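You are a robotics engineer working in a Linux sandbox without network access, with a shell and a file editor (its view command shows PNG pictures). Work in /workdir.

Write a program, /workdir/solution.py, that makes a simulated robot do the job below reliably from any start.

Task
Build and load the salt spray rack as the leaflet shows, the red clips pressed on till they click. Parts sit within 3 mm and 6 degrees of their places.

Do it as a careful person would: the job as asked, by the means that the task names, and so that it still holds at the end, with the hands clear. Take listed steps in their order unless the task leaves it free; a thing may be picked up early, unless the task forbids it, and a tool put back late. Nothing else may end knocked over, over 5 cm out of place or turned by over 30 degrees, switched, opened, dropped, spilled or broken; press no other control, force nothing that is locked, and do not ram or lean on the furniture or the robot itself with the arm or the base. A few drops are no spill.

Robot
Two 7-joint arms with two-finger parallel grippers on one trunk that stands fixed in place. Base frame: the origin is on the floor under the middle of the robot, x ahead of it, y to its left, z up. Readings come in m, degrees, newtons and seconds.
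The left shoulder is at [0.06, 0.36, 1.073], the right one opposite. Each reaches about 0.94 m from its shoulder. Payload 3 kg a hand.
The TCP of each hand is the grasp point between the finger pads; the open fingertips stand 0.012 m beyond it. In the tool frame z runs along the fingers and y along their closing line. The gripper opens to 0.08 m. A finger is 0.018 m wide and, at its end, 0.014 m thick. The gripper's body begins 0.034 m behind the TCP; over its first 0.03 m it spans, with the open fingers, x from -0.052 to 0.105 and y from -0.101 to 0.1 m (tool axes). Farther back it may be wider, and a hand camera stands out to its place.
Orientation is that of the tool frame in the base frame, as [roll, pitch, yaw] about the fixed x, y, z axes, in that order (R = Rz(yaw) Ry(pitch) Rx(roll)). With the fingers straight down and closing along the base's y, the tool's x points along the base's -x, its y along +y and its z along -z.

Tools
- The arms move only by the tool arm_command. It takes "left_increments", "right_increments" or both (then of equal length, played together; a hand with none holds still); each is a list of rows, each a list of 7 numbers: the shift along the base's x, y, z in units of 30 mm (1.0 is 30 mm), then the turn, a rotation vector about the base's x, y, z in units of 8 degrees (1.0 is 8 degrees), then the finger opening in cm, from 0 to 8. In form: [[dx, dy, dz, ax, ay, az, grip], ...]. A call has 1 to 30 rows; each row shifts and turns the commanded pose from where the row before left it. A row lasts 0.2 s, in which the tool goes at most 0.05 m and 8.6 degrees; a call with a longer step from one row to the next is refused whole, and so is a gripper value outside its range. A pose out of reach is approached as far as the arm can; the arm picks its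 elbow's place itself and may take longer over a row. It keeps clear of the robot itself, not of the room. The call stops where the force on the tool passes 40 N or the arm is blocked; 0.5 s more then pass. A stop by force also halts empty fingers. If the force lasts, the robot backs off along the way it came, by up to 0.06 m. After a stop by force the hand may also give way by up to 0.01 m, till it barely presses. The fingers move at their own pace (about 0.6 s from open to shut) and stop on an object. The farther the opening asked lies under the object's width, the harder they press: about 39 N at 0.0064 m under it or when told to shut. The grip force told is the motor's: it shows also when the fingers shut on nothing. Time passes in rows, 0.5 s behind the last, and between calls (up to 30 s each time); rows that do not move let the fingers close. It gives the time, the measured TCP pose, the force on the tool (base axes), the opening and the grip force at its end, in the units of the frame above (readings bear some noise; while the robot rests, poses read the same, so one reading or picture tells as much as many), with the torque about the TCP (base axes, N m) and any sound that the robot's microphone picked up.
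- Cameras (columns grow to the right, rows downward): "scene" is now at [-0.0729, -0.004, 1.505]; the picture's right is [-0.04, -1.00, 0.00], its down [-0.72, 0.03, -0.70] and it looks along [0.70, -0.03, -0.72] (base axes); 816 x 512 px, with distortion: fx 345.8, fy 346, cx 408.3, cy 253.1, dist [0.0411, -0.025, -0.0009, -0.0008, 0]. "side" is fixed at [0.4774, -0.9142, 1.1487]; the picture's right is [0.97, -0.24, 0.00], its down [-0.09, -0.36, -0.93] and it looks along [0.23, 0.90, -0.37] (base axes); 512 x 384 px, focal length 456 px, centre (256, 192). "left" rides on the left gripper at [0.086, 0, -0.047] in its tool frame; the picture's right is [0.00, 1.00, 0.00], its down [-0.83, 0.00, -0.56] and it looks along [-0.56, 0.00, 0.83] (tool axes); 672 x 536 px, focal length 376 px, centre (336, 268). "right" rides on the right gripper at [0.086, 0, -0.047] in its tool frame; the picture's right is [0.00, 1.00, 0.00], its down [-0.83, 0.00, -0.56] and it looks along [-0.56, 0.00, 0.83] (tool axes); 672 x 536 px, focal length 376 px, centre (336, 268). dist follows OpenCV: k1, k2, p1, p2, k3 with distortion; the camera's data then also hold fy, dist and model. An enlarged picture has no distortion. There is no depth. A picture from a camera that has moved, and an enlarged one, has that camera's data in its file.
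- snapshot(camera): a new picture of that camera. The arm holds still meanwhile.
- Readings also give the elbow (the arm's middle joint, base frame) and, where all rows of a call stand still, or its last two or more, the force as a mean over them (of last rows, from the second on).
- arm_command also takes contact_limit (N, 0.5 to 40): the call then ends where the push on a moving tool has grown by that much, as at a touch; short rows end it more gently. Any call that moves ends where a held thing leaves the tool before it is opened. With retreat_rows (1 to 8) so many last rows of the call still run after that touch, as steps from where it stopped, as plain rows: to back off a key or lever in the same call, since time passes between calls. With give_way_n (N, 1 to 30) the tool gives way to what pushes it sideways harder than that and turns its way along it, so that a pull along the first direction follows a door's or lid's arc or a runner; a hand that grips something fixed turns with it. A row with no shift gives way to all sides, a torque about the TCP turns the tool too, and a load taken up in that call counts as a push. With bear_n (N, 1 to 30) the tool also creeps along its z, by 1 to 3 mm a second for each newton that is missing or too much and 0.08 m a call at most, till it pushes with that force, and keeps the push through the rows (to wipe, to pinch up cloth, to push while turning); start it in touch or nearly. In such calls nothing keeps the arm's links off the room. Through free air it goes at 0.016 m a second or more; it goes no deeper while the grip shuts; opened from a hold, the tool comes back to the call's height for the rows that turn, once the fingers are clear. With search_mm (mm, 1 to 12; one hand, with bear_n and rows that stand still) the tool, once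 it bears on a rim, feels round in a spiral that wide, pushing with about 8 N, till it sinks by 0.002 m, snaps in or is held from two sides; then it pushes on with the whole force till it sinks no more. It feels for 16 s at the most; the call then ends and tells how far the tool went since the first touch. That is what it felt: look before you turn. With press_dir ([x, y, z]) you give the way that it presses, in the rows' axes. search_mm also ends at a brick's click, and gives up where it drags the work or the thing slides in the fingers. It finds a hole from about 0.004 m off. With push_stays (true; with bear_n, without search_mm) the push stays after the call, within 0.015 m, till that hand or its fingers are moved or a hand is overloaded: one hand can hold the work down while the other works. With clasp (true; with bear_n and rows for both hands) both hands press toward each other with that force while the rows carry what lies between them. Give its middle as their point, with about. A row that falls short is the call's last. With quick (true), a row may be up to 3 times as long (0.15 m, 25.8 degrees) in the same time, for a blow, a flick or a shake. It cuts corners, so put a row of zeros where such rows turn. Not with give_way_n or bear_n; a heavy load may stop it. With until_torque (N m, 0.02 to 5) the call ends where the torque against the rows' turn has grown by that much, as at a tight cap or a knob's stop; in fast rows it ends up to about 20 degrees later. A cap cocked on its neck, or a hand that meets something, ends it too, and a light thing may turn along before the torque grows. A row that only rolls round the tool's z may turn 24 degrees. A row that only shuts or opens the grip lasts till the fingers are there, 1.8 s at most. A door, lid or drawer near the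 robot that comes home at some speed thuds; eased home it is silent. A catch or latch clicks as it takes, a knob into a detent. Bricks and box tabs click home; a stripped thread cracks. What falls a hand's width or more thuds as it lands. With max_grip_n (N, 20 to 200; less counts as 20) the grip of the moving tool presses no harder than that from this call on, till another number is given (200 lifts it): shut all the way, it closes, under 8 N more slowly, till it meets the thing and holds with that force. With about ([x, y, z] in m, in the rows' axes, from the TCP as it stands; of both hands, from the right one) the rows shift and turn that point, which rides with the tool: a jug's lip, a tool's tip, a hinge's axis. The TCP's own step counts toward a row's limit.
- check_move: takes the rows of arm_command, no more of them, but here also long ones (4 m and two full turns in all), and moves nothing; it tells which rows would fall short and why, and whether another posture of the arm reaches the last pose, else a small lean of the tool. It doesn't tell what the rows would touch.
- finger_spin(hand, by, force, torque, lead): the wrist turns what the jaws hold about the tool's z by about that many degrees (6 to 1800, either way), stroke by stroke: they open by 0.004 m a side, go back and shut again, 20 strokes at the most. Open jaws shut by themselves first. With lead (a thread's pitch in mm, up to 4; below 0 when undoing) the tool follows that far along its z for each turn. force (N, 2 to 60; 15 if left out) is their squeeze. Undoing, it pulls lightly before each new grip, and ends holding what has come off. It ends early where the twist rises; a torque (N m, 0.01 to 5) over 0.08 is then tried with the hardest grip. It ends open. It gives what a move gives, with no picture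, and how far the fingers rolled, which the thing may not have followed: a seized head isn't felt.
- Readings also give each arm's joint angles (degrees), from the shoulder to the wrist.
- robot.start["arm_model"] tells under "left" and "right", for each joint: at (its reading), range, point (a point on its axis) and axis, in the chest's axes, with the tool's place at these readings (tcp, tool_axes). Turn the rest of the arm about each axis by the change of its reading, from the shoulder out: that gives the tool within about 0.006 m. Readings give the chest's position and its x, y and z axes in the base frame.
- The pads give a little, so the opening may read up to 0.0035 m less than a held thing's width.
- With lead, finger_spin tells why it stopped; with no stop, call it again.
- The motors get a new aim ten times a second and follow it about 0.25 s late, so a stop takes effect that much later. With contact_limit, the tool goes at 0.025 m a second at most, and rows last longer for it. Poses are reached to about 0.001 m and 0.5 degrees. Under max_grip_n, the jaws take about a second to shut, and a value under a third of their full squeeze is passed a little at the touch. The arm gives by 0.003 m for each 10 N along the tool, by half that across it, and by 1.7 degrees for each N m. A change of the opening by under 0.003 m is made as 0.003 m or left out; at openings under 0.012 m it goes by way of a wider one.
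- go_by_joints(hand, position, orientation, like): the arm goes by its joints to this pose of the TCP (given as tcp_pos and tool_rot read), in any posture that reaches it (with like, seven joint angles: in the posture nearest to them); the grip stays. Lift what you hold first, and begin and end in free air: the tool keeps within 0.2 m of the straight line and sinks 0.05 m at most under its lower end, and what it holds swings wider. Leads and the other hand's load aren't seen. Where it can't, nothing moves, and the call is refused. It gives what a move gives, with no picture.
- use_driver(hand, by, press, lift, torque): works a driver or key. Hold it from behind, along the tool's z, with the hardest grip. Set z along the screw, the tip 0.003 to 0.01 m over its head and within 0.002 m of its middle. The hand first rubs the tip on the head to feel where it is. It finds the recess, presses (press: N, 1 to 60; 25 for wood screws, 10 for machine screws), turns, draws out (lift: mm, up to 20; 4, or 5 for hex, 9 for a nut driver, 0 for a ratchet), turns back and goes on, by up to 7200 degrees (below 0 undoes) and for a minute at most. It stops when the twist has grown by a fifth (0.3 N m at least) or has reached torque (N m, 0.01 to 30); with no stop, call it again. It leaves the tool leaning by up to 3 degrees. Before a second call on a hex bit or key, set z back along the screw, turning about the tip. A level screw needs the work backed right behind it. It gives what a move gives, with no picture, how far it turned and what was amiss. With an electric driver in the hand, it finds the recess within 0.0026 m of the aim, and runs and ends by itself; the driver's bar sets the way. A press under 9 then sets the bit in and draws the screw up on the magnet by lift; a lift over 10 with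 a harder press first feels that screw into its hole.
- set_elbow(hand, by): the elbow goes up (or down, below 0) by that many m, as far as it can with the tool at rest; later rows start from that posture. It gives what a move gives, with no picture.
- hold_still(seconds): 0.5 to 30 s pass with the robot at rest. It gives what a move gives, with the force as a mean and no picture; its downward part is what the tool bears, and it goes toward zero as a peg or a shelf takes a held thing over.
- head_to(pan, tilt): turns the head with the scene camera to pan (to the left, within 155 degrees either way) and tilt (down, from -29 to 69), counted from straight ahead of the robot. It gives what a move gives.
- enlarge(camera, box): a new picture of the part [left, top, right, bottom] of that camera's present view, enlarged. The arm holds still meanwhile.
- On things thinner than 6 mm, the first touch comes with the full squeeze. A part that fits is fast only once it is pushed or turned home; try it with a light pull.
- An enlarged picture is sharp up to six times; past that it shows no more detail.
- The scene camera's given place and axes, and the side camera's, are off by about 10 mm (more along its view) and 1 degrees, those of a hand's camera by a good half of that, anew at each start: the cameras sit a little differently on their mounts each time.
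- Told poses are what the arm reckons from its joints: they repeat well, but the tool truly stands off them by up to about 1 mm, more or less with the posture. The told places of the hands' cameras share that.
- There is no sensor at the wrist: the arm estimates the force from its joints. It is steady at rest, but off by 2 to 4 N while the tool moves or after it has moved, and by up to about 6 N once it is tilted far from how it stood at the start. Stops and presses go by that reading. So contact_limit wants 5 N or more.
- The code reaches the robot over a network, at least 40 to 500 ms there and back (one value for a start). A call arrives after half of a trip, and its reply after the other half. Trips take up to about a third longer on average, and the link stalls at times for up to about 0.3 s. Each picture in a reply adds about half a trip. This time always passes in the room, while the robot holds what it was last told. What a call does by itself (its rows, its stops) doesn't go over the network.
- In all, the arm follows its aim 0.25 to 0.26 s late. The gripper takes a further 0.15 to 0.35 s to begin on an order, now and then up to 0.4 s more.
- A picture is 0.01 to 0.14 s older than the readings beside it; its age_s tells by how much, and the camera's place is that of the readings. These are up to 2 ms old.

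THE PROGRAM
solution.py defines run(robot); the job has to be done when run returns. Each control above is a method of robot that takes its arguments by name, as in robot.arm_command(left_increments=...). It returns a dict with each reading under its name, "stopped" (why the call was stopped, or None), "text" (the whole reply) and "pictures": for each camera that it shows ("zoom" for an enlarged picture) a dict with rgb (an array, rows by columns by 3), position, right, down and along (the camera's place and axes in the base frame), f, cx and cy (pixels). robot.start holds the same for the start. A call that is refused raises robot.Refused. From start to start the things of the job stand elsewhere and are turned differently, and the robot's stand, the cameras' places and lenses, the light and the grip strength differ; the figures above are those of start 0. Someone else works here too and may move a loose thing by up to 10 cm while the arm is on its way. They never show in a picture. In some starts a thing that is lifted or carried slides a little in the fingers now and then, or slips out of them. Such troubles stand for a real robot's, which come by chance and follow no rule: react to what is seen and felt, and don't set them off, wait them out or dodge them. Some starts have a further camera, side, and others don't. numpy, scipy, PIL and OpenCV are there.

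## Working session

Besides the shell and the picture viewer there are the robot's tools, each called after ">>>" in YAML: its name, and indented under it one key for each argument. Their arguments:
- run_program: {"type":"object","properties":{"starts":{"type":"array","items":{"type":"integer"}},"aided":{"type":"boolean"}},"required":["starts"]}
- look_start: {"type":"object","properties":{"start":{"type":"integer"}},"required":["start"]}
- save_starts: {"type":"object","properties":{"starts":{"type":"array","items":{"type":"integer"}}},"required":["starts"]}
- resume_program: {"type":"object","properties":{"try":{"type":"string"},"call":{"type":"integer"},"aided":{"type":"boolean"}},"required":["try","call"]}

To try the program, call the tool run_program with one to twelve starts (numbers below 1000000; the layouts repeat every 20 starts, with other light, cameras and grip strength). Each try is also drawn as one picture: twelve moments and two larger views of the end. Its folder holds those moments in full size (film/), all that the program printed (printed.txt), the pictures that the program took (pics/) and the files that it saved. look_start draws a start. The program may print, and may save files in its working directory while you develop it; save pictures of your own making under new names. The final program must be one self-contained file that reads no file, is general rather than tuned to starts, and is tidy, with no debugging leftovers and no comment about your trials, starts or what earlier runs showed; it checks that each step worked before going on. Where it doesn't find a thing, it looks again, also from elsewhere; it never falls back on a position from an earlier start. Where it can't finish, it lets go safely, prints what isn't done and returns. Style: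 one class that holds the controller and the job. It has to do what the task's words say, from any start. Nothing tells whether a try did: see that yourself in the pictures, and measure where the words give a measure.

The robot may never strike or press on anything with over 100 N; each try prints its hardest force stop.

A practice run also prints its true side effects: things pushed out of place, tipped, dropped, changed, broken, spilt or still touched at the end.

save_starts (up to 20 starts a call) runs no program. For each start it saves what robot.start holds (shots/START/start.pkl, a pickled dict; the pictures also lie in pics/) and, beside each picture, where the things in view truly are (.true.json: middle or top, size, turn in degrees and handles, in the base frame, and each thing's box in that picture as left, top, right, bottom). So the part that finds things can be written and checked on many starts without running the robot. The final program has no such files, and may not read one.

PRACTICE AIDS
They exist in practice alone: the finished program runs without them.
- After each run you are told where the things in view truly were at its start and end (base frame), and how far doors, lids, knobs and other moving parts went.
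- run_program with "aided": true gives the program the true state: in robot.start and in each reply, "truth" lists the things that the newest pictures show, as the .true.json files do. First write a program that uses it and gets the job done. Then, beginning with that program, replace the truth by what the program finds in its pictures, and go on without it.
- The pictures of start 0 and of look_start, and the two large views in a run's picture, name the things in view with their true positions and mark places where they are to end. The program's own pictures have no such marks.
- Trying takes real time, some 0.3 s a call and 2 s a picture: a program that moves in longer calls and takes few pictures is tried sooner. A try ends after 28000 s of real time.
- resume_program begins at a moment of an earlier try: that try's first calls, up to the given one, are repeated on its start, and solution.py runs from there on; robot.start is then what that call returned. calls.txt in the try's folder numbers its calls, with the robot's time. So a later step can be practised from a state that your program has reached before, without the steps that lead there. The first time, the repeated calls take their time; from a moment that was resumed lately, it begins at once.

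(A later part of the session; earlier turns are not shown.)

```bash
cd /workdir; sed -n 696,873p src/k_robot.py; cat src/z_run.py
```

```text
    def work_in(self, goal, axis, depth):
        """Gets the held part down into its seat, feeling for the mouth if it lands on the rim.
        Returns by how much it stays short."""
        hand, short = self.held.hand, self.sink(goal, axis)
        if self.held.thing.kind is BARS:
            for shift in BAR_SHIFTS @ self.base.pose[:3, :3].T:
                if short > 4.5 * MM and not self.has_lost_hold():
                    above = raised(goal, short + 3 * MM)
                    self.drive(hand, [raised(self.tool(hand), 3 * MM)] * 2 + [pose(shift) @ above] * 3)
                    short = self.sink(pose(shift) @ goal, axis)
        elif short > max(depth - 3 * MM, 4.5 * MM) and not self.has_lost_hold():
            self.drive(hand, [self.tool(hand)] * 2, bear_n=9, search_mm=4, press_dir=(-axis).tolist())
            short = between(goal, self.tool(hand))[:3] @ axis
            self.note("inserted", short, between(self.tool(hand), goal))
        return short

    def square_head(self, hand, bolt, seat):
        """Turns the head of a bolt in its hole square to the rack, by closing the fingers on it."""
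        bolt.pose, kind = self.seat_pose(bolt.kind, seat), bolt.kind
        options = rate(self.arms[hand], self.room(bolt), kind, kind.grips, kind.gives[:1], bolt.pose[None], 3 * MM)
        if move := cheapest(options, np.where(kind.grips.widths[options.grip] < HEAD_WIDTH * MM, np.inf, 0)):
            self.travel(hand, raised(move.tool, 0.03), move.opening)
            self.verify(bolt, seat, [self.look(hand)])
            if any(t is bolt for t in self.things) and self.slide(hand, move.tool, 4 * MM, contact_limit=7):
                self.set_jaws(hand, 0, max_grip_n=GENTLE_GRIP)
            self.draw_off(hand, bolt, move.opening)

    def relax(self, hand, axis, unloaded):
        """Takes back what a hand still pushes along an axis."""
        push = (self.force(hand) - unloaded) @ axis
        if push > 4:
            self.slide(hand, raised(self.tool(hand), (push - 2) / ARM_STIFFNESS, axis), 4 * MM)

    def clicked(self):
        return "snap" in self.sounds or "click" in self.sounds

    def press(self, hand):
        """Presses straight down, harder each time, till there is a click."""
        for step, limit in ((2 * MM, dict(contact_limit=30)), (2 * MM, {}), (6 * MM, {})):
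            if not self.clicked():
                self.slide(hand, raised(self.tool(hand), -0.04), step, **limit)

    def press_with_tips(self, hand, clip):
        """Presses on the middle of a clip with the shut fingers."""
        self.set_jaws(hand, 0)
        start, tips = self.tool(hand), carry(self.tool(hand), finger_points(0))
        tip = tips[tips[:, 2] < tips[:, 2].min() + MM].mean(0)
        self.slide(hand, pose(carry(clip.pose, (CLIP.high[2] + 3 * MM) * Z) - tip) @ start, 5 * MM)
        self.press(hand)
        self.slide(hand, raised(start, 0.02), 0.01)

    def recover(self):
        """Notes where the working hand has failed, lifts it, and gives up a part that it has lost."""
        spot = self.tool(self.working)
        self.snags.append(spot)
        self.slide(self.working, raised(spot, 0.03), 0.01)
        if self.held and self.has_lost_hold():
            thing, self.held = self.held.thing, None
            self.forget(thing, spot[:3, 3])

    # -- The job --------------------------------------------------------------------------------

    def open_seats(self, step):
        return [(kind, seat) for kind, seat in step if not any(t.seat is seat for t in self.things)]

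    def plan(self, thing, seat, gone=()):
        """The way to take a part for a seat, or just to put it aside, were some things gone; or None."""
        move = plan_taking(self.arms, self.room(thing, *gone), thing, self.seat_pose(thing.kind, seat))
        return move and Record(seat=seat, act=self.take, **vars(move))

    def plan_easing(self, thing, seat):
        """For a part that is hard to take: a move that puts a neighbour aside or drags the part
        to a better place; or None."""
        points = carry(thing.pose, thing.shape.edges.at)
        apart = [(gaps(points, [t], 0.12).min(), t) for t in self.loose() if t is not thing]
        neighbours = [t for gap, t in sorted(apart, key=lambda a: a[0]) if gap < 0.12]
        if neighbours and is_easy(self.plan(thing, seat, neighbours)):
            culprits = [t for t in neighbours if is_easy(self.plan(thing, seat, [t]))]
            for neighbour in culprits or neighbours[:2]:
                if is_easy(move := self.plan(neighbour, None)):
                    return move
        move = plan_dragging(self.arms, self.room(thing), thing)
        return move and Record(act=self.drag, **vars(move))

    def handiest(self, wishes):
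        """The best move toward one of some wishes, each a part and its seat; or None."""
        best = None
        for thing, seat in wishes:
            if best and best.cost < 2 * REGRIP_COST and best.seat is not seat:
                break
            best = min(filter(None, (best, self.plan(thing, seat))), key=lambda move: move.cost, default=None)
        if is_easy(best):
            return best
        for thing, seat in [(best.thing, best.seat)] if best else {id(wish[0]): wish for wish in wishes[::-1]}.values():
            move = self.plan_easing(thing, seat)
            if move and (not best or move.act != self.drag or move.cost < taking_cost(self.arms, self.room(thing), thing)):
                return move
        return best

    def is_on_base(self, thing):
        points = carry(inverse(self.base.pose) @ thing.pose, thing.shape.edges.at)
        return (np.abs(points[:, :2]) < BASE.high[:2]).all(1).any()

    def is_clear(self, kind, seat, thing):
        """Whether no loose part but one lies in or over a seat."""
        points = carry(self.base.pose @ seat, kind.shape.skin) + np.array([0, kind.depth + 0.01])[:, None, None] * Z
        return gaps(points, [t for t in self.loose() if t is not thing], 0.01).min() > 2 * MM

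    def choose(self, seats):
        """Plans the next move: for a part that lies on the base, else for the handiest for some seats."""
        for kind in PARTS * 2:
            lacking = any(kind is k for k, _ in seats) and not self.loose(kind)
            if self.missing(kind) and (lacking or kind.name in self.last_seen):
                self.search(kind)
        wishes = [(thing, seat) for kind, seat in seats for thing in self.loose(kind) if self.is_clear(kind, seat, thing)]
        for thing in filter(self.is_on_base, self.loose()):
            own = sorted((w for w in wishes if w[0] is thing), key=lambda w: norm((self.base.pose @ w[1] - thing.pose)[:3, 3]))
            if move := self.handiest(own or [(thing, None)]):
                return move
        if move := self.handiest(wishes):
            return move
        raise Stuck(f"no {seats[0][0].name} can be found and taken")

    def do_step(self, step):
        """Fills the seats of one of the leaflet's steps."""
        self.snags = []
        for _ in range(4 * len(step) + 14):
            if not self.open_seats(step):
                return
            try:
                if not self.held:
                    move = self.choose(self.open_seats(step))
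                    self.note("take", move)
                    move.act(move)
                if self.held:
                    self.put()
            except Setback as setback:
                self.note("setback", setback)
                self.recover()
        if self.open_seats(step):
            raise Stuck(f"a {self.open_seats(step)[0][0].name} does not go into its place")

    def inspect(self):
        """Looks the loaded rack over. Tells whether all its load is still in place."""
        middle = carry(self.base.pose, 0.05 * Z)
        views = self.look_around(self.nearer_hand(middle), middle, 0.3, 3)
        self.measure_rack(views)
        for thing in self.seated():
            if not any(thing.kind is kind for kind in FRAME_PARTS):
                self.verify(thing, thing.seat, views)
        return not any(map(self.open_seats, STEPS))

    def build(self):
        self.survey()
        for _ in range(3):
            for step in STEPS:
                self.do_step(step)
            for board in self.boards():
                self.put_right(board)
            if self.inspect():
                return
        raise Stuck("the parts do not stay in their places")

    def finish(self):
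        """Puts down what is still held, and takes the hands away."""
        with suppress(Setback):
            if self.held:
                self.put_back()
        for hand in sorted(HANDS, key=lambda hand: hand != self.working):
            with suppress(Setback):
                self.withdraw(hand)

    def report(self):
        undone = [kind.name for step in STEPS for kind, _ in self.open_seats(step)]
        print("Not in place: " + ", ".join(undone) if undone else "All parts are in place.")
        for doubt in self.doubts:
            print("Trouble:", doubt)


def run(robot):
    builder = RackBuilder(robot)
    try:
        builder.build()
    except (Stuck, Setback, robot.Refused) as trouble:
        builder.doubts.append(str(trouble))
    builder.finish()
    builder.report()
```

```bash
cd /workdir; cat src/g_kinds.py src/h_plan.py
```

```text
# ---------------------------------------------------------------------------------------------
# Kinds of things: how they look, how they can lie, how they can be held, and where they belong
# ---------------------------------------------------------------------------------------------

PAD = pose(3 * MM * Z)
UPRIGHT = np.eye(4)[None]
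GENTLE_GRIP, FULL_GRIP = 20, 200
HEAD_WIDTH = 18


def pinches(closing, toward, width, spots, leans, cost=0, opening=np.inf):
    """Grips that close along one axis of a part and come from another, leaning by some degrees.
    The pads' foremost corner gets to one of the spots. Each is a tool pose, a width, a cost and,
    where only one will do, an opening."""
    square = pose(axes=np.array([np.cross(closing, toward), closing, toward]).T)
    return [(pose((np.array(spot) - toward * 9 * (np.cos(lean * DEG) + abs(np.sin(lean * DEG)))) * MM)
             @ square @ turn(Y, lean) @ inverse(PAD), width * MM, cost, opening * MM)
            for spot in spots for lean in leans]


def half_turns(height):
    return np.r_[UPRIGHT, at_mm(0, 0, height / 2) @ turn(np.eye(3), 180) @ at_mm(0, 0, -height / 2)]


def fixture(name, form, colour, sure, blocks_view=True):
    """A thing that stays where it is. sure: the likeness from which on a find is not in doubt."""
    return Record(name=name, shape=form, colour=colour, count=1, rests=UPRIGHT, fixture=True, sure=sure,
                  blocks_view=blocks_view)


def part(name, form, colour, count, twins, grips, rests, depth, host=None, drop=1.5, squeeze=FULL_GRIP,
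         gives=(0,), lookalikes=()):
    """twins: the turns that leave it looking the same. rests: the ways it can lie, each with the
    cost of putting it down so. depth: how far it goes into its seat. host: the kind of part that
    the seat is in. drop: how far it may slide down there by itself. squeeze: the hardest grip it
    takes. gives: by how many degrees the closing line may slope, as the part yields to the grip."""
    tools, widths, costs, openings = map(np.array, zip(*grips))
    return Record(name=name, shape=form, colour=colour, count=count, fixture=False, blocks_view=True,
                  twins=twins, grips=Record(tools=tools, widths=widths, costs=costs, openings=openings),
                  rests=np.array([r for r, _ in rests]), rest_costs=[c for _, c in rests],
                  depth=depth * MM, host=host, drop=drop * MM, squeeze=squeeze,
                  gives=np.array(gives), lookalikes=lookalikes)


def bolt(finish, colour):
    on_shank = [grip for x, y, _ in np.swapaxes(turn(Z, range(0, 60, 10))[:, :3, :3], 1, 2)
                for grip in pinches(y, x, 11.8, [4.5 * x + 29 * Z], range(-60, 61, 10), 2)]
    return part(finish + " bolt", BOLT, colour, 2, turn(Z, np.arange(0, 360, 60)),
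                pinches(Y, -Z, HEAD_WIDTH, [(0, 0, 42)], range(-50, 51, 5)) + on_shank,
                [(np.eye(4), 6), (turn(X, 86), 1), (turn(X, 180), np.inf)], 45, BARS, drop=34)


TENS = range(-60, 61, 10)
YIELDS = [0, -4, 4, -8, 8, -12, 12]
TWOFOLD, ROUND = turn(Z, [0, 180]), turn(Z, np.arange(0, 360, 15))

RACK_BASE = fixture("base", BASE, "grey", 1, blocks_view=False)
BOARDS = [fixture("specimen board", SPECIMEN_BOARD, "wood", 1.33, blocks_view=False),
          fixture("frame board", FRAME_BOARD, "wood", 1.13, blocks_view=False)]
CLUTTER = [fixture("leaflet", LEAFLET, "cream", 1.26), fixture("tub", TUB, "cream", 1.03),
           fixture("rag", RAG, "yellow", 0.9)]

CHEEKS = part("cheek", CHEEK, "blue", 2, TWOFOLD,
              pinches(Y, -Z, 8, [(0, 0, 46)], TENS) + pinches(Y, -Z, 8, [(-30, 0, 40), (30, 0, 40)], TENS, 1)
              + [grip for s in (-1, 1) for grip in
                 pinches(s * X, Y, 35, [(0, 3.3, 72)], s * np.array([-45, -30, 40, 50, 60]), 4, 38)
                 + pinches(s * X, Y, 35, [(0, 3.3, 73.6)], s * np.array([0, 30]), 4, 38)
                 + pinches(s * Z, Y, 75, [(0, 3.3, 37.5)], range(-45, 46, 15), 2, 80)],
              [(np.eye(4), 3), (turn(X, 90), 0)], 17, lookalikes=[at_mm(0, 0, 6), at_mm(0, 0, -6)])
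BARS = part("bar", BAR, "white", 2, half_turns(12),
            [grip for y in (0, -25, 25, -45, 45, -68, 68, -94, 94)
             for grip in pinches(X, -Z, 26, [(0, y, 1.5)], range(-50, 51, 10), (y / 45) ** 2 + 8 * (abs(y) > 80))],
            [(np.eye(4), 0), (turn(Y, 90), np.inf)], 12, CHEEKS, drop=5,
            gives=YIELDS + [-18, 18, -24, 24, -30, 30],
            lookalikes=[at_mm(0, y, 0) for y in (-20, -10, 10, 20)])
CLIPS = part("clip", CLIP, "red", 2, TWOFOLD,
             pinches(Y, -Z, 15.6, [(0, 0, 4)], range(-60, 61, 5))
             + pinches(Y, -Z, 15.6, [(-8, 0, 4), (8, 0, 4)], (-45, -40, 40, 45), 0.5)
             + pinches(Y, -Z, 15.6, [(-27, 0, 10.5), (27, 0, 10.5)], TENS, 5)
             + pinches(Y, Z, 15.6, [(x, 0, 18.3) for x in (-27, 0, 27)], TENS)
             + pinches(Y, Z, 15.6, [(0, 0, 12), (0, 0, 7)], (-20, 0, 20), 2)
             + [grip for closing in (Z, -Z) for y, cost in ((6.3, 0), (1, 2))
                for grip in pinches(closing, Y, 10.6, [(-27, y, 14.5), (27, y, 14.5)], TENS, cost)],
             [(np.eye(4), 1), (turn(X, 90), 0), (turn(X, 180), 0), (turn(Y, 90), 2)], 9.2, CHEEKS, gives=YIELDS)
ZINC, YELLOW, BLACK = bolt("zinc", "grey"), bolt("yellow", "yellow"), bolt("black", "black")
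PANELS = part("panel", PANEL, "mirror", 1, half_turns(70), pinches(Y, -Z, 50, [(0, 0, 47)], TENS)
              + [grip for s in (-1, 1) for grip in pinches(s * Y, X, 50, [(0.3, 0, 45)], range(-20, 21, 5), 8)],
              [(np.eye(4), np.inf), (turn(Y, 90), 0)], 16.3, squeeze=GENTLE_GRIP)
COLLECTORS = part("collector", COLLECTOR, "cream", 1, ROUND, pinches(Y, -Z, 32, [(0, 0, 37)], range(-130, 131, 10)),
                  [(np.eye(4), 0), (turn(X, 90), 4)], 15, squeeze=GENTLE_GRIP, lookalikes=[half_turns(60)[1]])
FUNNELS = part("funnel", FUNNEL, "orange", 1, ROUND, pinches(Y, -Z, 56, [(0, 0, 47)], range(-130, 131, 10))
               + pinches(Y, X, 10, [(3.5, 0, 12)], TENS, 4),
               [(np.eye(4), 4), (turn(X, 67), 2), (turn(X, 180), np.inf)], 34.7, COLLECTORS, squeeze=GENTLE_GRIP)
FRAME_PARTS = [CHEEKS, BARS, CLIPS]
PARTS = FRAME_PARTS + [FUNNELS, PANELS, COLLECTORS, YELLOW, BLACK, ZINC]

# The leaflet's steps: for each, the kinds of part and their seats on the base.
BAR_SEATS = [at_mm(28 + x, 0, PLATE + 63) for x in (NOTCH, -NOTCH)]
STEPS = [[(CHEEKS, seat) for seat in CHEEK_SEATS[::-1]],
         [(BARS, seat) for seat in BAR_SEATS],
         [(CLIPS, seat @ at_mm(0, 0, 75 - 9.2)) for seat in CHEEK_SEATS[::-1]],
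         [(kind, seat @ at_mm(0, y * HOLE_PITCH, 12 - 45))
          for seat in BAR_SEATS for kind, y in ((ZINC, 1), (YELLOW, 0), (BLACK, -1))],
         [(PANELS, PANEL_SEAT)],
         [(COLLECTORS, COLLECTOR_SEAT)],
         [(FUNNELS, COLLECTOR_SEAT @ at_mm(0, 0, 60 - 34.7))]]

# Where the boards keep their parts.
HOMES = [(CHEEKS, FRAME_BOARD, at_mm(-65, y, 8)) for y in (20, 85)] + [(PANELS, SPECIMEN_BOARD, at_mm(35, -68, 8))]


# ---------------------------------------------------------------------------------------------
# Planning: which hand and which grip take a part from where it lies to its seat
# ---------------------------------------------------------------------------------------------

WIDE_OPEN = 0.08
REGRIP_COST = 6
BENCH_FRONT, BENCH_SIDE = 0.22, 0.6


def make_room(things, base, snags=()):
    """Maps of the heights of some things on the bench, as they are and with growing margins.
    snags: the tool poses at which moves have failed."""
    heights = height_map(things, base[2, 3])
    return Record(base=base, snags=snags, bare=heights,
                  tight=widened(heights, 2), loose=widened(heights, 7), wide=widened(heights, 22))


def brink(base, points):
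    """The risk that a part which falls at some points leaves the bench: 1 at its edge."""
    x, y, _ = np.moveaxis(carry(inverse(base), points), -1, 0)
    return np.exp(-np.minimum(BENCH_FRONT + x, BENCH_SIDE - np.abs(y)) / 0.05)


def ways(kind, grips, gives, up):
    """The tool poses and costs, by twin, give and grip, of all ways to put a hand on a part."""
    square = kind.twins[:, None, None] @ grips.tools
    pads, slopes = pose((square @ PAD)[..., :3, 3]), gives[:, None]
    tools = pads @ turn(unit(np.cross(square[..., :3, 1], up)), slopes) @ inverse(pads) @ square
    return tools, np.broadcast_to(grips.costs + (slopes / 5) ** 2, tools.shape[:3])


def squared(where, grip):
    """A part's pose in the tool's frame once the closing pads have turned and centred it for a grip."""
    closing, pads = where[:3, :3] @ grip[:3, 1], PAD[:3, 3]
    square = PAD @ turn(unit(np.cross(closing, Y)), np.arccos(min(closing[1], 1)) / DEG) @ inverse(PAD) @ where
    return pose(Y * (pads - (square @ grip @ PAD)[:3, 3])) @ square


def lift_needed(room, tools, openings):
    """How much higher the hand has to be to keep clear of things, and to keep well clear."""
    fingers, palm = carry(tools, finger_points(openings)), carry(tools, PALM_POINTS)
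    return (np.maximum(0.7 * MM - headroom(room.tight, fingers), 4 * MM - headroom(room.loose, palm)),
            np.maximum(-headroom(room.loose, fingers), 10 * MM - headroom(room.wide, palm)))


def least_openings(form, axes, tools, widths):
    """How wide the fingers must open to come straight down over a part (infinite if they cannot)."""
    alone, openings = pose((0.8, 0, 0), axes), np.full(len(tools), np.inf)
    room = make_room([Record(shape=form, pose=alone)], pose(-Z))
    for extra in np.array([8, 12, 17, 24, 32, 44]) * MM:
        left = np.flatnonzero(np.isinf(openings) & (widths + extra <= WIDE_OPEN))
        left = left[lift_needed(room, alone @ tools[left], widths[left] + extra - 1.5 * MM)[0] <= 0]
        openings[left] = widths[left] + extra
    return openings


def within_reach(arm, tools):
    return norm(carry(tools, -0.207 * Z) - arm.points[0]) < 0.81


def posture_cost(arm, room, tools):
    """The strain of an arm at some tool poses, how near its wrist comes to things, and how like
    they are to those that have failed."""
    joints, strain = solve_arm(arm, tools)
    for snag in room.snags:
        closing, fingers = (norm(np.cross(tools[:, :3, k], snag[:3, k])) for k in (1, 2))
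        apart = norm(tools[:, :2, 3] - snag[:2, 3])
        strain += 9 * np.exp(-(apart / 0.02) ** 2 - (closing / 0.4) ** 2 - (fingers / 0.5) ** 2)
    spare = headroom(room.wide, wrist_points(arm, joints))
    return strain + np.where(spare > 5 * MM, 2 * np.exp(-spare.clip(0) / 0.02), np.inf)


def rate(arm, room, kind, grips, gives, places, lift):
    """All ways in which a hand has the room and the reach to hold a part at one of some places,
    if need be staying higher by up to lift. The places differ by a shift and a turn about z."""
    tools, costs = ways(kind, grips, gives, places[0][2, :3])
    lean = np.arccos(np.clip(-(places[0] @ tools)[..., 2, 2], -1, 1)) / DEG
    twin, give, grip = np.nonzero(lean < 68)
    tools, costs = tools[twin, give, grip], (costs + (lean / 35) ** 2)[twin, give, grip]
    place, way = np.nonzero(within_reach(arm, places[:, None] @ tools))
    openings = grips.openings[grip]
    unset = np.unique(way[np.isinf(openings[way])])
    openings[unset] = least_openings(kind.shape, places[0][:3, :3], tools[unset], grips.widths[grip[unset]])
    place, way = (a[np.isfinite(openings[way])] for a in (place, way))
    needed, wanted = lift_needed(room, places[place] @ tools[way], openings[way])
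    place, way, needed, wanted = (a[needed <= lift] for a in (place, way, needed.clip(0), wanted))
    at, cost = pose(np.outer(needed, Z)) @ places[place] @ tools[way], costs[way]
    if len(way):
        cost = cost + posture_cost(arm, room, at) + np.sqrt(needed / MM) + 1.5 * (wanted > needed + 2 * MM)
    return Record(cost=cost, tool=at, place=place, twin=twin[way], give=gives[give[way]], grip=grip[way],
                  opening=openings[way], lift=needed)


def cheapest(options, extra=0):
    """The best one of some rated ways, or None."""
    costs = options.cost + extra
    if not np.isfinite(costs).any():
        return None
    best = costs.argmin()
    return Record(**{**{key: values[best] for key, values in vars(options).items()}, "cost": costs[best]})


def least_by(groups, count, costs):
    least = np.full(count, np.inf)
    np.minimum.at(least, groups, costs)
    return least


def rate_taking(arm, room, thing):
    """The ways to take a part. Those in which a finger hardly gets down to it cost more."""
    kind, height = thing.kind, np.ptp(carry(thing.pose, thing.shape.corners)[:, 2])
    options = rate(arm, room, kind, kind.grips, kind.gives, thing.pose[None], min(5 * MM, 0.7 * MM + 0.35 * height))
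    short = options.lift + kind.grips.widths[options.grip] / 2 * np.abs(np.sin(options.give * DEG))
    options.cost += np.maximum(0, short / MM - 4) ** 2
    return options


def rate_seating(arm, room, kind, grips, seat):
    options = rate(arm, room, kind, grips, kind.gives[:3], seat[None], kind.drop)
    options.cost += np.abs(options.give)
    return options


def rate_parking(arm, room, kind, grips, lot):
    return rate(arm, room, kind, grips, kind.gives[:1], lot.places, lot.drop)


def parking_lots(arms, room, thing, seat):
    """Good free places on the bench to put a part down on its way to a seat, in groups that lie
    alike. Without a seat they are well away from where the part lay."""
    kind, form, base, lots = thing.kind, thing.shape, room.base, []
    spots = np.array(list(product(range(-180, 150, 15), range(-540, 541, 20), [0]))) * MM
    at, yaws = carry(base, spots), np.arange(0, 360, 30)
    apart = norm(at - middle_of(thing))
    detour = 12 * np.exp(-(apart / 0.1) ** 2) + apart if seat is None else 2 * (apart + norm(at - seat[:3, 3]))
    far = [(np.maximum(0, norm((at - arm.points[0])[:, :2]) - 0.62) / 0.07) ** 2 for arm in arms.values()]
    for rest, rest_cost in zip(kind.rests, kind.rest_costs):
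        lying = rest @ pose(-(form.low + form.high) / 2)
        lying[2, 3] -= lowest(form, lying)
        alike = (np.abs((lying @ kind.twins)[:, 2, :3] - lying[2, :3]).max(1) < 0.01).sum()
        places = base @ pose(spots) @ turn(Z, yaws[yaws < 360 / alike])[:, None] @ lying
        points = carry(places, sparse(form.edges.at, 10 * MM))
        floor = ground(room.bare, points).min(-1)
        places[..., 2, 3] += floor - base[2, 3]
        costs = REGRIP_COST + rest_cost + detour + 8 * brink(base, points).max(-1) \
            + 1.5 * (ground(room.wide, points).max(-1) > floor + MM) + (floor > base[2, 3] + MM)
        costs[(ground(room.loose, points).max(-1) > floor + MM) | (floor > base[2, 3] + 10 * MM)] = np.inf
        chosen = sorted({(i, k) for i, row in enumerate(costs) for strain in (*far, sum(far))
                         for k in spread_out(at, row + strain, 4)})
        if chosen:
            chosen = tuple(np.transpose(chosen))
            lots.append(Record(places=places[chosen], costs=costs[chosen],
                               drop=5 * MM if lying[2, 3] < 12 * MM else MM))
    return lots


def spread_out(spots, costs, count):
    """Yields the indices of some cheap spots that are not next to each other."""
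    for _ in range(count):
        if np.isfinite(costs.min()):
            yield costs.argmin()
            costs = np.where(norm(spots - spots[costs.argmin()]) < 0.06, np.inf, costs)


def onward_costs(arms, room, kind, seat, lots):
    """For each hand and grip, what it costs to get a part to its seat from there, by way of some
    lots if need be; without a seat, to one of the lots. Notes the same for the lots' places."""
    count, onward = len(kind.grips.costs), {}
    for hand in HANDS:
        onward[hand] = np.full(count, np.inf)
        if seat is not None:
            options = rate_seating(arms[hand], room, kind, kind.grips, seat)
            onward[hand] = least_by(options.grip, count, options.cost)
    holds = [(lot, hand, rate_parking(arms[hand], room, kind, kind.grips, lot)) for lot in lots for hand in HANDS]
    for lot in lots:
        lot.onward = lot.costs + (0 if seat is None else np.inf)
    for _ in range(4):
        for lot, hand, hold in holds:
            lot.onward = np.minimum(lot.onward, lot.costs + least_by(hold.place, len(lot.places), hold.cost + onward[hand][hold.grip]))
        for lot, hand, hold in holds:
            onward[hand] = np.minimum(onward[hand], least_by(hold.grip, count, hold.cost + lot.onward[hold.place]))
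    return onward


def plan_taking(arms, room, thing, seat):
    """The hand and the grip with which to start a part toward its seat, or None."""
    taking = {hand: rate_taking(arms[hand], room, thing) for hand in HANDS}
    for relay in (False, True):
        onward = onward_costs(arms, room, thing.kind, seat, parking_lots(arms, room, thing, seat) if relay else [])
        moves = [Record(hand=hand, thing=thing, **vars(best)) for hand in HANDS
                 if (best := cheapest(taking[hand], onward[hand][taking[hand].grip]))]
        move = min(moves, key=lambda m: m.cost, default=None)
        if move and move.cost < 2 * REGRIP_COST or not any(np.isfinite(t.cost).any() for t in taking.values()):
            break
    return move


def plan_putting(arms, room, held, seat):
    """Where and how to put down a held part: in its seat, or at a place on its way there. Or None."""
    kind, arm = held.thing.kind, arms[held.hand]
    grip = Record(tools=inverse(held.pose)[None], widths=kind.grips.widths[[held.grip]],
                  openings=kind.grips.openings[[held.grip]], costs=np.zeros(1))
    moves = []
    if seat is not None and (best := cheapest(rate_seating(arm, room, kind, grip, seat))):
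        moves.append(Record(seated=True, goal=seat, **vars(best)))
    if not moves or moves[0].cost > 2 * REGRIP_COST:
        lots = parking_lots(arms, room, held.thing, seat)
        onward_costs(arms, room, kind, seat, lots)
        for lot in lots:
            options = rate_parking(arm, room, kind, grip, lot)
            if best := cheapest(options, np.minimum(lot.onward, 99 + lot.costs)[options.place]):
                moves.append(Record(seated=False, goal=lot.places[best.place], **vars(best)))
    return min(moves, key=lambda m: m.cost, default=None)


def dragged(thing, spots, strokes):
    """The poses that a part goes through when some spots of it are drawn along by some strokes."""
    middle = middle_of(thing)
    spread = 1.5 * (norm((carry(thing.pose, thing.shape.skin) - middle)[:, :2]) ** 2).mean()
    step, moves = strokes / 6, [pose(np.broadcast_to(middle, spots.shape))]
    for _ in range(6):
        lever = (moves[-1][:, :3, :3] @ ((spots - middle) * (1, 1, 0))[..., None])[..., 0]
        spin = np.cross(lever, step) / (spread + norm(lever) ** 2)[:, None]
        moves.append(pose(moves[-1][:, :3, 3] + step - np.cross(spin, lever), (turn(Z, spin[:, 2] / DEG) @ moves[-1])[:, :3, :3]))
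    return np.array(moves) @ pose(-middle) @ thing.pose


def shoving_cost(room, swept, lengths):
    """How badly a part would shove other things, or rub them along, on each of some drags."""
    deep = [(ground(-widened(-room.bare, depth), swept) > swept[..., 2] + 2 * MM).any(-1) for depth in (2, 7, 13, 21)]
    rubs = (ground(room.bare, swept) > room.base[2, 3] + 2 * MM).any(-1)
    return lengths * (150 * deep[0].mean(0) + 100 * rubs.mean(0)) + np.dot((1, 3, 6, 30), np.any(deep, 1))


def level_steps(count, least, most):
    """Random horizontal vectors with lengths in a range."""
    return turn(Z, RANDOM.uniform(0, 360, count))[:, :3, 0] * RANDOM.uniform(least, most, (count, 1))


def presses(arm, room, thing):
    """Random spots on top of a part, and poses in which the shut fingers can press on them."""
    count, skin, own = 12000, carry(thing.pose, thing.shape.skin), height_map([thing], 0)
    tops = skin[(skin[:, 2] > ground(own, skin) - MM) & (skin[:, 2] < 3 * MM - ground(widened(-own, 3), skin))]
    spots = RANDOM.choice(tops if len(tops) else skin[[skin[:, 2].argmax()]], count)
    tools = tool_pose(np.zeros(3), level_steps(count, 0, 55 * DEG), RANDOM.uniform(-np.pi, np.pi, count))
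    tips = carry(tools, box(18, 29, (12, 12)) * MM)
    tools[:, :3, 3] = spots - tips[np.arange(count), tips[..., 2].argmin(1)]
    good = np.flatnonzero(within_reach(arm, tools))[:3000]
    good = good[headroom(own, carry(tools[good], np.r_[finger_points(0), PALM_POINTS])) > -1.5 * MM]
    good = good[lift_needed(room, tools[good], 0)[0] <= 0]
    good = good[np.isfinite(posture_cost(arm, room, tools[good]))] if len(good) else good
    return spots[good], tools[good]


def rate_dragging(arm, room, thing):
    """Random strokes of the shut fingers, pressed on top of a part."""
    spots, tools = presses(arm, room, thing)
    if not len(spots):
        return Record(cost=np.zeros(0))
    some, strokes = RANDOM.integers(len(spots), size=4000), level_steps(4000, 0.02, 0.16)
    spots, tools, shifts = spots[some], tools[some], np.linspace(0, strokes, 7)
    sinking = Z * np.clip(spots[:, 2:] - room.base[2, 3] - 13 * MM, 0, 14 * MM)
    blocked = np.any([lift_needed(room, pose(shift - sinking) @ tools, 0)[0] > 0 for shift in shifts[2:]], 0)
    poses = dragged(thing, spots, strokes)
    swept = carry(poses, sparse(thing.shape.edges.at, 8 * MM))
    nearest = norm((swept[-1] - arm.points[0])[..., :2]).min(-1)
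    cost = sum(shoving_cost(room, points[1:], norm(strokes)) for points in (swept, swept[0] + shifts[:, :, None])) \
        + 12 * brink(room.base, swept[-1]).max(-1) + 20 * norm(strokes) + 200 * np.maximum(0, nearest - 0.77) \
        + sum(posture_cost(arm, room, pose(shift) @ tools) for shift in shifts[[0, -1]]) / 3
    return Record(cost=np.where(blocked, np.inf, cost), tool=tools, stroke=strokes, result=poses[-1])


def come_to_rest(room, thing, move):
    """The part as it will lie after a drag, which tips it over if it stands on a narrow side."""
    skin, where = carry(thing.pose, thing.shape.skin), move.result
    headings = turn(Z, np.arange(0, 360, 2))[:, :3, 0]
    widths = np.ptp(skin @ headings.T, axis=0) + (headings @ unit(move.stroke) < 0.8)
    if np.ptp(skin[:, 2]) > 1.5 * widths.min():
        middle = middle_of(thing)
        where = pose(middle + move.stroke) @ turn(np.cross(Z, headings[widths.argmin()]), 90) @ pose(-middle) @ thing.pose
    where = levelled(thing.kind, where)
    where[2, 3] -= headroom(room.bare, carry(where, thing.shape.edges.at)).clip(0)
    return Record(kind=thing.kind, shape=thing.shape, pose=where)


def taking_cost(arms, room, thing):
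    return 1.5 * min(rate_taking(arm, room, thing).cost.min(initial=70) for arm in arms.values())


def plan_dragging(arms, room, thing):
    """A stroke that drags or tips a part to where it is easier to take, or None."""
    best = None
    for hand, arm in arms.items():
        options = rate_dragging(arm, room, thing)
        for _ in range(600):
            move = cheapest(options)
            if not move or best and move.cost > best.cost:
                break
            ends = carry(options.result, thing.shape.corners)
            options.cost[norm(ends - carry(move.result, thing.shape.corners)).max(-1) < 0.015] = np.inf
            move.cost += taking_cost(arms, room, come_to_rest(room, thing, move))
            if not best or move.cost < best.cost:
                best = Record(hand=hand, thing=thing, **vars(move))
    return best
```

```bash
cd /workdir; cat src/c_vision.py src/f_search.py; ls runs/023_start89/pics | head -20; cat runs/023_start89/printed.txt | tail -20
```

```text
# ---------------------------------------------------------------------------------------------
# Pictures: fitting the edges of a shape
# ---------------------------------------------------------------------------------------------

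def make_view(picture, lens):
    """A picture with its camera's pose and the strength of its edges in every direction."""
    axes = np.array([picture["right"], picture["down"], picture["along"]]).T
    told = pose(picture["position"], Rotation.from_matrix(axes).as_matrix())
    rgb = cv2.GaussianBlur(picture["rgb"].astype(np.float32), (0, 0), 1.0)
    light = np.log(rgb + 40)
    gx, gy = (cv2.Sobel(light, cv2.CV_32F, *d, scale=1 / 8) for d in ((1, 0), (0, 1)))
    slant = np.dstack([(gx * gx - gy * gy).sum(2), 2 * (gx * gy).sum(2)])
    noise = np.sqrt(np.percentile(norm(slant[::3, ::3]), 40))
    return Record(rgb=rgb.round().astype(np.uint8), slant=slant, faint=max(0.008, 3 * noise), fingers=[],
                  told=told, lens=lens, sway=Record(pose=np.eye(4)), camera=told @ lens.pose, f=picture["f"],
                  centre=np.array([picture["cx"], picture["cy"]]) - 0.5, size=np.array(rgb.shape[1::-1]))


def project(view, points):
    """Pixels and depths of points."""
    local = (points - view.camera[:3, 3]) @ view.camera[:3, :3]
    depth = np.maximum(local[..., 2], 0.01)
    return local[..., :2] / depth[..., None] * view.f + view.centre, depth


def in_frame(view, pixels, border=3):
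    return ((pixels > border) & (pixels < view.size - 1 - border)).all(-1)


def sample(image, pixels):
    """Values of an image at a two-dimensional array of pixels; zero outside."""
    return cv2.remap(image, pixels.astype(np.float32), None, cv2.INTER_LINEAR)


def pick(image, pixels):
    """Values of an image at any array of pixels; zero outside."""
    flat = pixels.reshape(-1, 2)
    values = sample(image, np.resize(flat, (len(flat) // 2000 + 1, 2000, 2)))
    return values.reshape(-1, *image.shape[2:])[:len(flat)].reshape(pixels.shape[:-1] + image.shape[2:])


def seen_edges(view, form, where, others=()):
    """The points on the edges of a shape that a view shows, with their normals in the picture."""
    edges, eye = form.edges, view.camera[:3, 3]
    sight = unit(carry(inverse(where), eye) - edges.at)
    c1, c2 = (sight * edges.n1).sum(1), (sight * edges.n2).sum(1)
    rim = c1 * c2 < 0
    keep = np.flatnonzero((rim | edges.sharp & (np.maximum(c1, c2) > 0.15))
                          & (np.abs((sight * edges.along).sum(1)) < 0.95))
    points = carry(where, edges.at[keep])
    show = in_frame(view, project(view, points)[0])
    show &= ~hidden(points, eye, [Record(shape=form, pose=where)], -0.03 * MM)
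    show &= ~hidden(points, eye, others, 0.3 * MM) & ~hidden(points, eye, view.fingers, 1.2 * MM)
    keep, points = keep[show], points[show]
    pixels, depth = project(view, points)
    along = unit(project(view, points + 0.1 * MM * edges.along[keep] @ where[:3, :3].T)[0] - pixels)
    return Record(at=edges.at[keep], pixels=pixels, normal=along[:, ::-1] * (1, -1),
                  scale=view.f / depth, rim=rim[keep])


def find_edges(view, seen, reach):
    """For each point, the strongest edges across it within reach: offsets in pixels, and trust."""
    span = int(np.clip(reach * seen.scale.mean(), 4, 90))
    steps = np.arange(-span, span + 1)
    nx, ny = seen.normal.T[:, :, None]
    line = seen.pixels[:, None] + steps[:, None] * seen.normal[:, None]
    side = (seen.normal[:, ::-1] * (1, -1))[:, None]
    slant = np.mean([sample(view.slant, line + k * side) for k in (-2, 0, 2)], 0)
    power = np.sqrt(np.maximum(slant[..., 0] * (nx * nx - ny * ny) + slant[..., 1] * 2 * nx * ny, 0))
    before, here, after = power[:, :-2], power[:, 1:-1], power[:, 2:]
    peaks = np.where((here >= before) & (here > after) & (here > view.faint), here, 0)
    best = np.argsort(-peaks, 1)[:, :5]
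    before, here, after, peaks = (np.take_along_axis(a, best, 1) for a in (before, here, after, peaks))
    offsets = steps[1:-1][best] + (after - before) / np.maximum(4 * here - 2 * before - 2 * after, 1e-9)
    return np.where(peaks > 0, offsets, 1e3), peaks / (peaks + 4 * view.faint)


def edge_terms(view, seen, found, where, blur):
    """Residuals of a shape's edge points, their weights, and how they follow a shift of the points."""
    offsets, trust = found
    points = carry(where, seen.at)
    pixels, depth = project(view, points)
    misses = offsets - ((pixels - seen.pixels) * seen.normal).sum(1)[:, None]
    sigma = np.maximum(blur * seen.scale, 0.8)
    votes = trust * np.exp(-0.5 * (misses / sigma[:, None]) ** 2)
    best = votes.argmax(1)[:, None]
    miss, vote = (np.take_along_axis(a, best, 1)[:, 0] for a in (misses, votes))
    pull = np.c_[seen.normal * view.f, -((pixels - view.centre) * seen.normal).sum(1)] / depth[:, None]
    return points, miss, vote / (votes.sum(1) + 0.15) / sigma ** 2, pull @ view.camera[:3, :3].T


def fit(views, form, start, reach, others=(), slack=None, about=None):
    """The pose near start at which a shape's edges best meet those of the views.

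    slack holds the expected errors of start, as a shift and a turn in the frame about, or in its
    own. Returns the pose and the share of the visible edges that the pictures confirm."""
    slack = np.repeat([2 * reach, 0.3], 3) if slack is None else np.asarray(slack)
    about, lever = start if about is None else about, np.eye(6)
    lever[:3, 3:] = np.cross(np.eye(3), start[:3, 3] - about[:3, 3])
    hold = np.kron(np.eye(2), about[:3, :3].T) @ lever / slack[:, None]
    where = start
    while True:
        looks = [(v, seen_edges(v, form, where, others)) for v in views]
        looks = [(v, s, find_edges(v, s, reach)) for v, s in looks if len(s.at) > 5]
        if not looks:
            return start, 0.0
        for blur in reach * np.array([0.6, 0.5, 0.4, 0.3, 0.25]):
            matrix, vector = hold.T @ hold, hold.T @ hold @ between(where, start)
            for view, seen, found in looks:
                points, miss, weight, pull = edge_terms(view, seen, found, where, blur)
                slope = np.c_[pull, np.cross(points - where[:3, 3], pull)]
                weight = weight * min(1, 40 / len(weight))
                matrix += slope.T @ (slope * weight[:, None])
                vector += slope.T @ (miss * weight)
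            where = nudged(where, np.linalg.solve(matrix, vector))
        if reach < 1.5 * MM:
            return where, support(views, form, where, others)
        reach *= 0.55


def support(views, form, where, others=()):
    """The share of a shape's visible edges that have an edge of the picture right beside them."""
    hits, count = 0, 0
    for view in views:
        seen = seen_edges(view, form, where, others)
        if len(seen.at) > 5:
            offsets, _ = find_edges(view, seen, 1.5 * MM)
            weight = np.where(seen.rim, 1, 0.4)
            hits += weight @ (np.abs(offsets).min(1) < np.maximum(0.7 * MM * seen.scale, 1.2))
            count += weight.sum()
    return hits / (count + 10)


def adjust(views, things, reaches, pad_views=()):
    """Moves some level things, the cameras on their mounts and each single view a little,
    till the things' edges meet those of the views and the pads' edges those of the pad views."""
    pads = Record(shape=OPEN_PADS, pose=np.eye(4))
    pairs = [(v, t, [o for o in things if o is not t]) for v, t in product(views, things)
             if norm(v.told[:3, 3] - t.pose[:3, 3]) < 0.6] + [(v, pads, []) for v in pad_views]
    unknowns = {id(t): (t, t.pose, (0.05, 0.05, 0.01, 1e-4, 1e-4, 0.3)) for t in things}
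    for view in views:
        unknowns[id(view.lens)] = view.lens, np.eye(4), np.repeat([6 * MM, 0.7 * DEG], 3)
        unknowns[id(view.sway)] = view.sway, np.eye(4), np.repeat([0.6 * MM, 0.1 * DEG], 3)
    slots = {key: 6 * i + np.arange(6) for i, key in enumerate(unknowns)}
    hold = np.concatenate([slack for _, _, slack in unknowns.values()]) ** -2
    for reach in np.array(reaches) * MM:
        looks = [(v, t, seen_edges(v, t.shape, t.pose, others)) for v, t, others in pairs]
        looks = [(v, t, s, find_edges(v, s, reach)) for v, t, s in looks if len(s.at) > 5]
        for blur in reach * np.array([0.6, 0.45, 0.35, 0.25]):
            matrix = np.diag(hold)
            vector = hold * np.concatenate([between(u.pose, start) for u, start, _ in unknowns.values()])
            for view, thing, seen, found in looks:
                points, miss, weight, pull = edge_terms(view, seen, found, thing.pose, blur / (4 if thing is pads else 1))
                by_thing = np.c_[pull, np.cross(points - thing.pose[:3, 3], pull)]
                by_camera = -np.c_[pull @ view.told[:3, :3], np.cross(points - view.camera[:3, 3], pull) @ view.told[:3, :3]]
                moved = [(u, s) for u, s in ((thing, by_thing), (view.lens, by_camera), (view.sway, by_camera)) if id(u) in slots]
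                columns, slope = np.concatenate([slots[id(u)] for u, _ in moved]), np.hstack([s for _, s in moved])
                weight = weight * min(1, 40 / len(weight))
                matrix[np.ix_(columns, columns)] += slope.T @ (slope * weight[:, None])
                vector[columns] += slope.T @ (miss * weight)
            for (unknown, _, _), step in zip(unknowns.values(), np.linalg.solve(matrix, vector).reshape(-1, 6)):
                unknown.pose = nudged(unknown.pose, step)
            for view in [*views, *pad_views]:
                view.camera = view.told @ view.lens.pose @ view.sway.pose


def pad_view(views):
    """What one camera's views with the fingers wide open have in common, in the tool's frame.
    Shifts the camera on its mount to where the pads fit it best."""
    lens = views[0].lens
    view = Record(**{**vars(views[0]), "slant": np.median([v.slant for v in views], 0), "fingers": [],
                     "told": CAMERA, "camera": CAMERA @ lens.pose, "sway": Record(pose=np.eye(4))})
    seen = seen_edges(view, OPEN_PADS, np.eye(4))
    shifts = np.mgrid[-5:5:0.4, -3:3:0.3, -6:6:0.4].reshape(3, -1).T * MM
    nx, ny = seen.normal[::2].T
    slant = pick(view.slant, project(view, seen.at[::2] - shifts[:, None])[0])
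    power = np.sqrt(np.maximum(slant[..., 0] * (nx * nx - ny * ny) + slant[..., 1] * 2 * nx * ny, 0))
    lens.pose = pose(shifts[(power / (power + 0.05)).mean(1).argmax()] @ CAMERA[:3, :3]) @ lens.pose
    for each in [view, *views]:
        each.camera = each.told @ lens.pose @ each.sway.pose
    return view


# ---------------------------------------------------------------------------------------------
# Searching pictures for a thing whose pose is not known
# ---------------------------------------------------------------------------------------------

# Hue and its leeway in degrees, then the ranges of strength and of lightness against the grey base.
COLOURS = dict(red=(-8, 25, (0.3, 9), (-9, 9)), orange=(-48, 17, (0.6, 9), (-9, 9)),
               yellow=(-80, 13, (0.45, 9), (-9, 9)), wood=(-56, 22, (0.2, 0.6), (-9, 9)),
               blue=(128, 40, (0.15, 9), (-9, 9)), green=(-148, 35, (0.18, 9), (-9, 9)),
               grey=(0, 999, (-1, 0.17), (-0.6, 9)), white=(0, 999, (-1, 0.19), (0.2, 9)),
               black=(0, 999, (-1, 0.33), (-9, -0.5)), cream=(-45, 35, (0.02, 0.22), (-0.5, 9)),
               mirror=(-56, 130, (-1, 0.6), (-1.1, 9)))
LEVEL = np.array([1, 1, 0, 0, 0, 1])


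def tint(view, colour):
    """How well each pixel of a view shows a colour, from 0 to 1."""
    r, g, b = (np.log(view.rgb.astype(np.float32) + 12) - np.log(view.lens.grey + 12).astype(np.float32)).transpose(2, 0, 1)
    hue, leeway, strength, lightness = COLOURS[colour]
    off = np.abs((np.arctan2(b - g, r - g) / DEG - hue + 180) % 360 - 180)
    s, light = np.hypot(r - g, b - g), np.maximum(np.maximum(r, g), b)
    margins = (leeway - off) / 8, (s - strength[0]) / 0.08, (strength[1] - s) / 0.08, \
        (light - lightness[0]) / 0.2, (lightness[1] - light) / 0.2
    return np.clip(np.min(margins, 0) + 0.5, 0, 1).astype(np.float32)


def cover(view, things, grow):
    """The pixels in which a view shows some things, grown by a few."""
    mask = np.zeros(view.rgb.shape[:2], np.uint8)
    for thing in things:
        for piece in thing.shape.pieces:
            pixels = project(view, carry(thing.pose, piece.faces.reshape(-1, 3)))[0]
            cv2.fillConvexPoly(mask, cv2.convexHull(np.rint(pixels).astype(np.int32)), 1)
    return cv2.dilate(mask, np.ones((2 * grow + 1,) * 2, np.uint8))


def without(view, things):
    """A view with the edges of some known things wiped out."""
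    mask = np.zeros(view.rgb.shape[:2], np.uint8)
    for thing in things:
        seen = seen_edges(view, thing.shape, thing.pose, [t for t in things if t is not thing])
        half = seen.normal[:, ::-1] * (1, -1) * (thing.shape.step / 2 * seen.scale)[:, None]
        cv2.polylines(mask, np.rint(np.stack([seen.pixels - half, seen.pixels + half], 1)).astype(np.int32), False, 1, 4)
    return Record(**{**vars(view), "slant": view.slant * (1 - mask)[..., None]})


def clues(view, colour, known, blur):
    """What a view shows beside some known things: a colour, the run of its edges, their nearness."""
    lines = view.slant / (norm(view.slant)[..., None] + (2.5 * view.faint) ** 2)
    near = cv2.dilate(norm(lines), np.ones((8 * blur + 3,) * 2, np.uint8))
    layers = np.dstack([tint(view, colour), 1.6 * blur * cv2.GaussianBlur(lines, (0, 0), 1.5 * blur), near])
    free = 1 - (cover(view, view.fingers, 10) | cover(view, known, 1)).astype(np.float32)
    return Record(view=view, layers=layers * free[..., None], free=free)


def likeness(evidence, form, poses):
    """How well each of many poses of a shape agrees with the views in its colour and in its edges."""
    edges = form.edges
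    some = np.random.default_rng(0).permutation(len(edges.at))[:260]
    at, along, n1, n2, sharp = (a[some] for a in (edges.at, edges.along, edges.n1, edges.n2, edges.sharp))
    points, ahead, skin = carry(poses, at), carry(poses, at + 0.1 * MM * along), carry(poses, form.skin[:40])
    sums = np.zeros((4, len(poses)))
    for clue in evidence:
        pixels = project(clue.view, skin)[0]
        sums[:2] += pick(clue.layers, pixels)[..., 0].sum(1), pick(clue.free, pixels).sum(1)
        eye = carry(inverse(poses), clue.view.camera[:3, 3])
        c1, c2 = eye @ n1.T - (at * n1).sum(1), eye @ n2.T - (at * n2).sum(1)
        shown = np.nonzero((c1 * c2 < 0) | sharp & (np.minimum(c1, c2) > 0))
        pixels = project(clue.view, points[shown])[0]
        dx, dy = unit(project(clue.view, ahead[shown])[0] - pixels).T
        weight, seen = np.where(c1[shown] * c2[shown] < 0, 1, 0.4), pick(clue.layers, pixels)
        agree = np.minimum(seen[:, 1] * (dy * dy - dx * dx) - seen[:, 2] * 2 * dx * dy, 1.2)
        sums[2:] += [np.bincount(shown[0], weight * a, len(poses)) for a in (agree, pick(clue.free, pixels))]
    return sums[0] / (sums[1] + 20), sums[2] / (sums[3] + 20)


def heat_map(evidence, grid):
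    """How well the views agree on the colour, with edges near, at the points of a grid."""
    votes, voters = 0, 0
    for clue in evidence:
        pixels = project(clue.view, grid)[0]
        votes += pick(clue.layers[..., 0] * clue.layers[..., 3], pixels)
        voters += pick(clue.free, pixels)
    return ndimage.gaussian_filter((votes / (voters + 0.7)) ** 4, 0.7)


def best_guess(evidence, kind, spot, bench):
    """The likeliest pose of a kind of thing that takes in a spot, bred from random ones."""
    form, count = kind.shape, 1200
    free = LEVEL if kind.fixture else np.ones(6)
    size, middle = norm(form.high - form.low), (form.high + form.low) / 2
    flips = pose(middle) @ (turn(Z, [90, 180, 270]) if kind.fixture else turn(np.eye(3), 180)) @ pose(-middle)
    lean = RANDOM.normal(0, 20, count) * (RANDOM.random(count) < 0.3) * free[3]
    poses = turn(Z, RANDOM.uniform(0, 360, count)) @ turn(X, lean) @ turn(Z, RANDOM.uniform(0, 360, count)) \
        @ kind.rests[RANDOM.integers(len(kind.rests), size=count)]
    inside = form.skin[RANDOM.integers(len(form.skin), size=count)]
    poses = pose(spot + RANDOM.normal(0, 3 * MM, (count, 3))) @ poses @ pose(-inside)
    height = lowest(form, poses) - bench
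    poses[:, 2, 3] += np.clip(height, 0, 0.1 * free[2]) * (RANDOM.random(count) < 0.7) - height
    for spread in (0.12, 0.08, 0.06, 0.04, 0.03, 0.02, 0.01):
        best = poses[np.argsort(-np.add(*likeness(evidence, form, poses)))[:20]]
        steps = RANDOM.normal(0, spread, (200, 6)) * free * np.r_[0.3 * (form.high - form.low) + 0.3 * size, 2, 2, 2]
        steps *= RANDOM.random((200, 6)) < 0.45
        moves = pose(middle + steps[:, :3], Rotation.from_rotvec(steps[:, 3:]).as_matrix()) @ pose(-middle)
        poses = np.concatenate([best, np.repeat(best, 10, 0) @ moves, *(best[:6, None] @ flips)])
        poses[:, 2, 3] += np.maximum(0, bench - lowest(form, poses))
    return poses[np.add(*likeness(evidence, form, poses)).argmax()]


def standing_guesses(evidence, form, grid):
    """The likeliest of the places of a grid for a round thing that stands upright."""
    heat = sum(heat_map(evidence, grid + share * form.high[2] * Z) for share in (0.5, 0.95))
    spots = grid.reshape(-1, 3)[np.argsort(-heat.ravel())[:1500]]
    scores = np.add(*likeness(evidence, form, pose(spots)))
    for _ in range(4):
        best = spots[scores.argmax()]
        scores[norm(spots - best) < 0.015] = -1
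        yield pose(best)


def levelled(kind, where):
    """A part's pose, tipped into the nearest of the ways it can lie, on the same ground."""
    ups = (kind.rests[:, None] @ kind.twins)[..., 2, :3].reshape(-1, 3) @ where[:3, :3].T
    up, middle = ups[ups[:, 2].argmax()], carry(where, (kind.shape.low + kind.shape.high) / 2)
    tipped = pose(middle) @ turn(unit(np.cross(up, Z)), np.arccos(min(up[2], 1)) / DEG) @ pose(-middle) @ where
    return pose(Z * (lowest(kind.shape, where) - lowest(kind.shape, tipped))) @ tipped


def polish(views, kind, guess, others):
    """Fits a part from a guess, and from the poses that it is easily mistaken for. Returns the
    best pose and its support."""
    first = fit(views, kind.shape, guess, 3 * MM, others)
    starts = [levelled(kind, first[0]), *(first[0] @ other for other in kind.lookalikes)]
    fits = [first] + [fit(views, kind.shape, s, 3 * MM, others) for s in starts if norm(between(s, first[0])) > 0.004]
    return max(fits, key=lambda f: f[1] + 0.02 * f[0][2, 2])


def settled(kind, where, heights):
    """A part's pose, put exactly flat on the ground under it if it nearly lies so."""
    flat = levelled(kind, where)
    points = carry(flat, kind.shape.edges.at)
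    flat[2, 3] -= headroom(heights, points[points[:, 2] < points[:, 2].min() + 0.5 * MM])
    apart = norm(carry(flat, kind.shape.corners) - carry(where, kind.shape.corners)).max()
    return flat if apart < 2.5 * MM else where
142_left.json
142_left.png
143_zoom.json
143_zoom.png
144_side.json
144_side.png
left_wrist_force: [-0.6, -0.7, -0.9]
left_torque: [-0.09, 0.14, -0.26]
left_opening: 0.0109
left_grasp_force: 0.0
left_joint angles: [3.0, 66.7, 22.3, 54.3, 15.4, 97.4, -134.4]
left_elbow: [0.3779, 0.312, 1.1279]
right_tcp_pos: [0.4203, -0.449, 1.0729]
right_tool_rot: [-179.5, 0.0, 120.4]
right_wrist_force: [1.2, -1.4, -0.7]
right_torque: [0.09, 0.29, -0.06]
right_opening: 0.0158
right_grasp_force: 0.0
right_joint angles: [-47.4, -36.5, 30.6, 148.4, 19.0, 65.7, 29.5]
right_elbow: [0.0019, -0.2351, 1.369]
left joints allow a turn about the tool's z of: [80.0, -260.0]
chest position: [-0.0002, 0.0, 1.0729]
chest axes: [[1.0, 0.0, 0.0001], [0.0, 1.0, 0.0], [-0.0001, 0.0, 1.0]]
head pan, tilt: [1.8, 43.7]
stops so far: 1, the hardest at 40 N
stopped in row 23 (left hand): the force on the tool passed its lim
```

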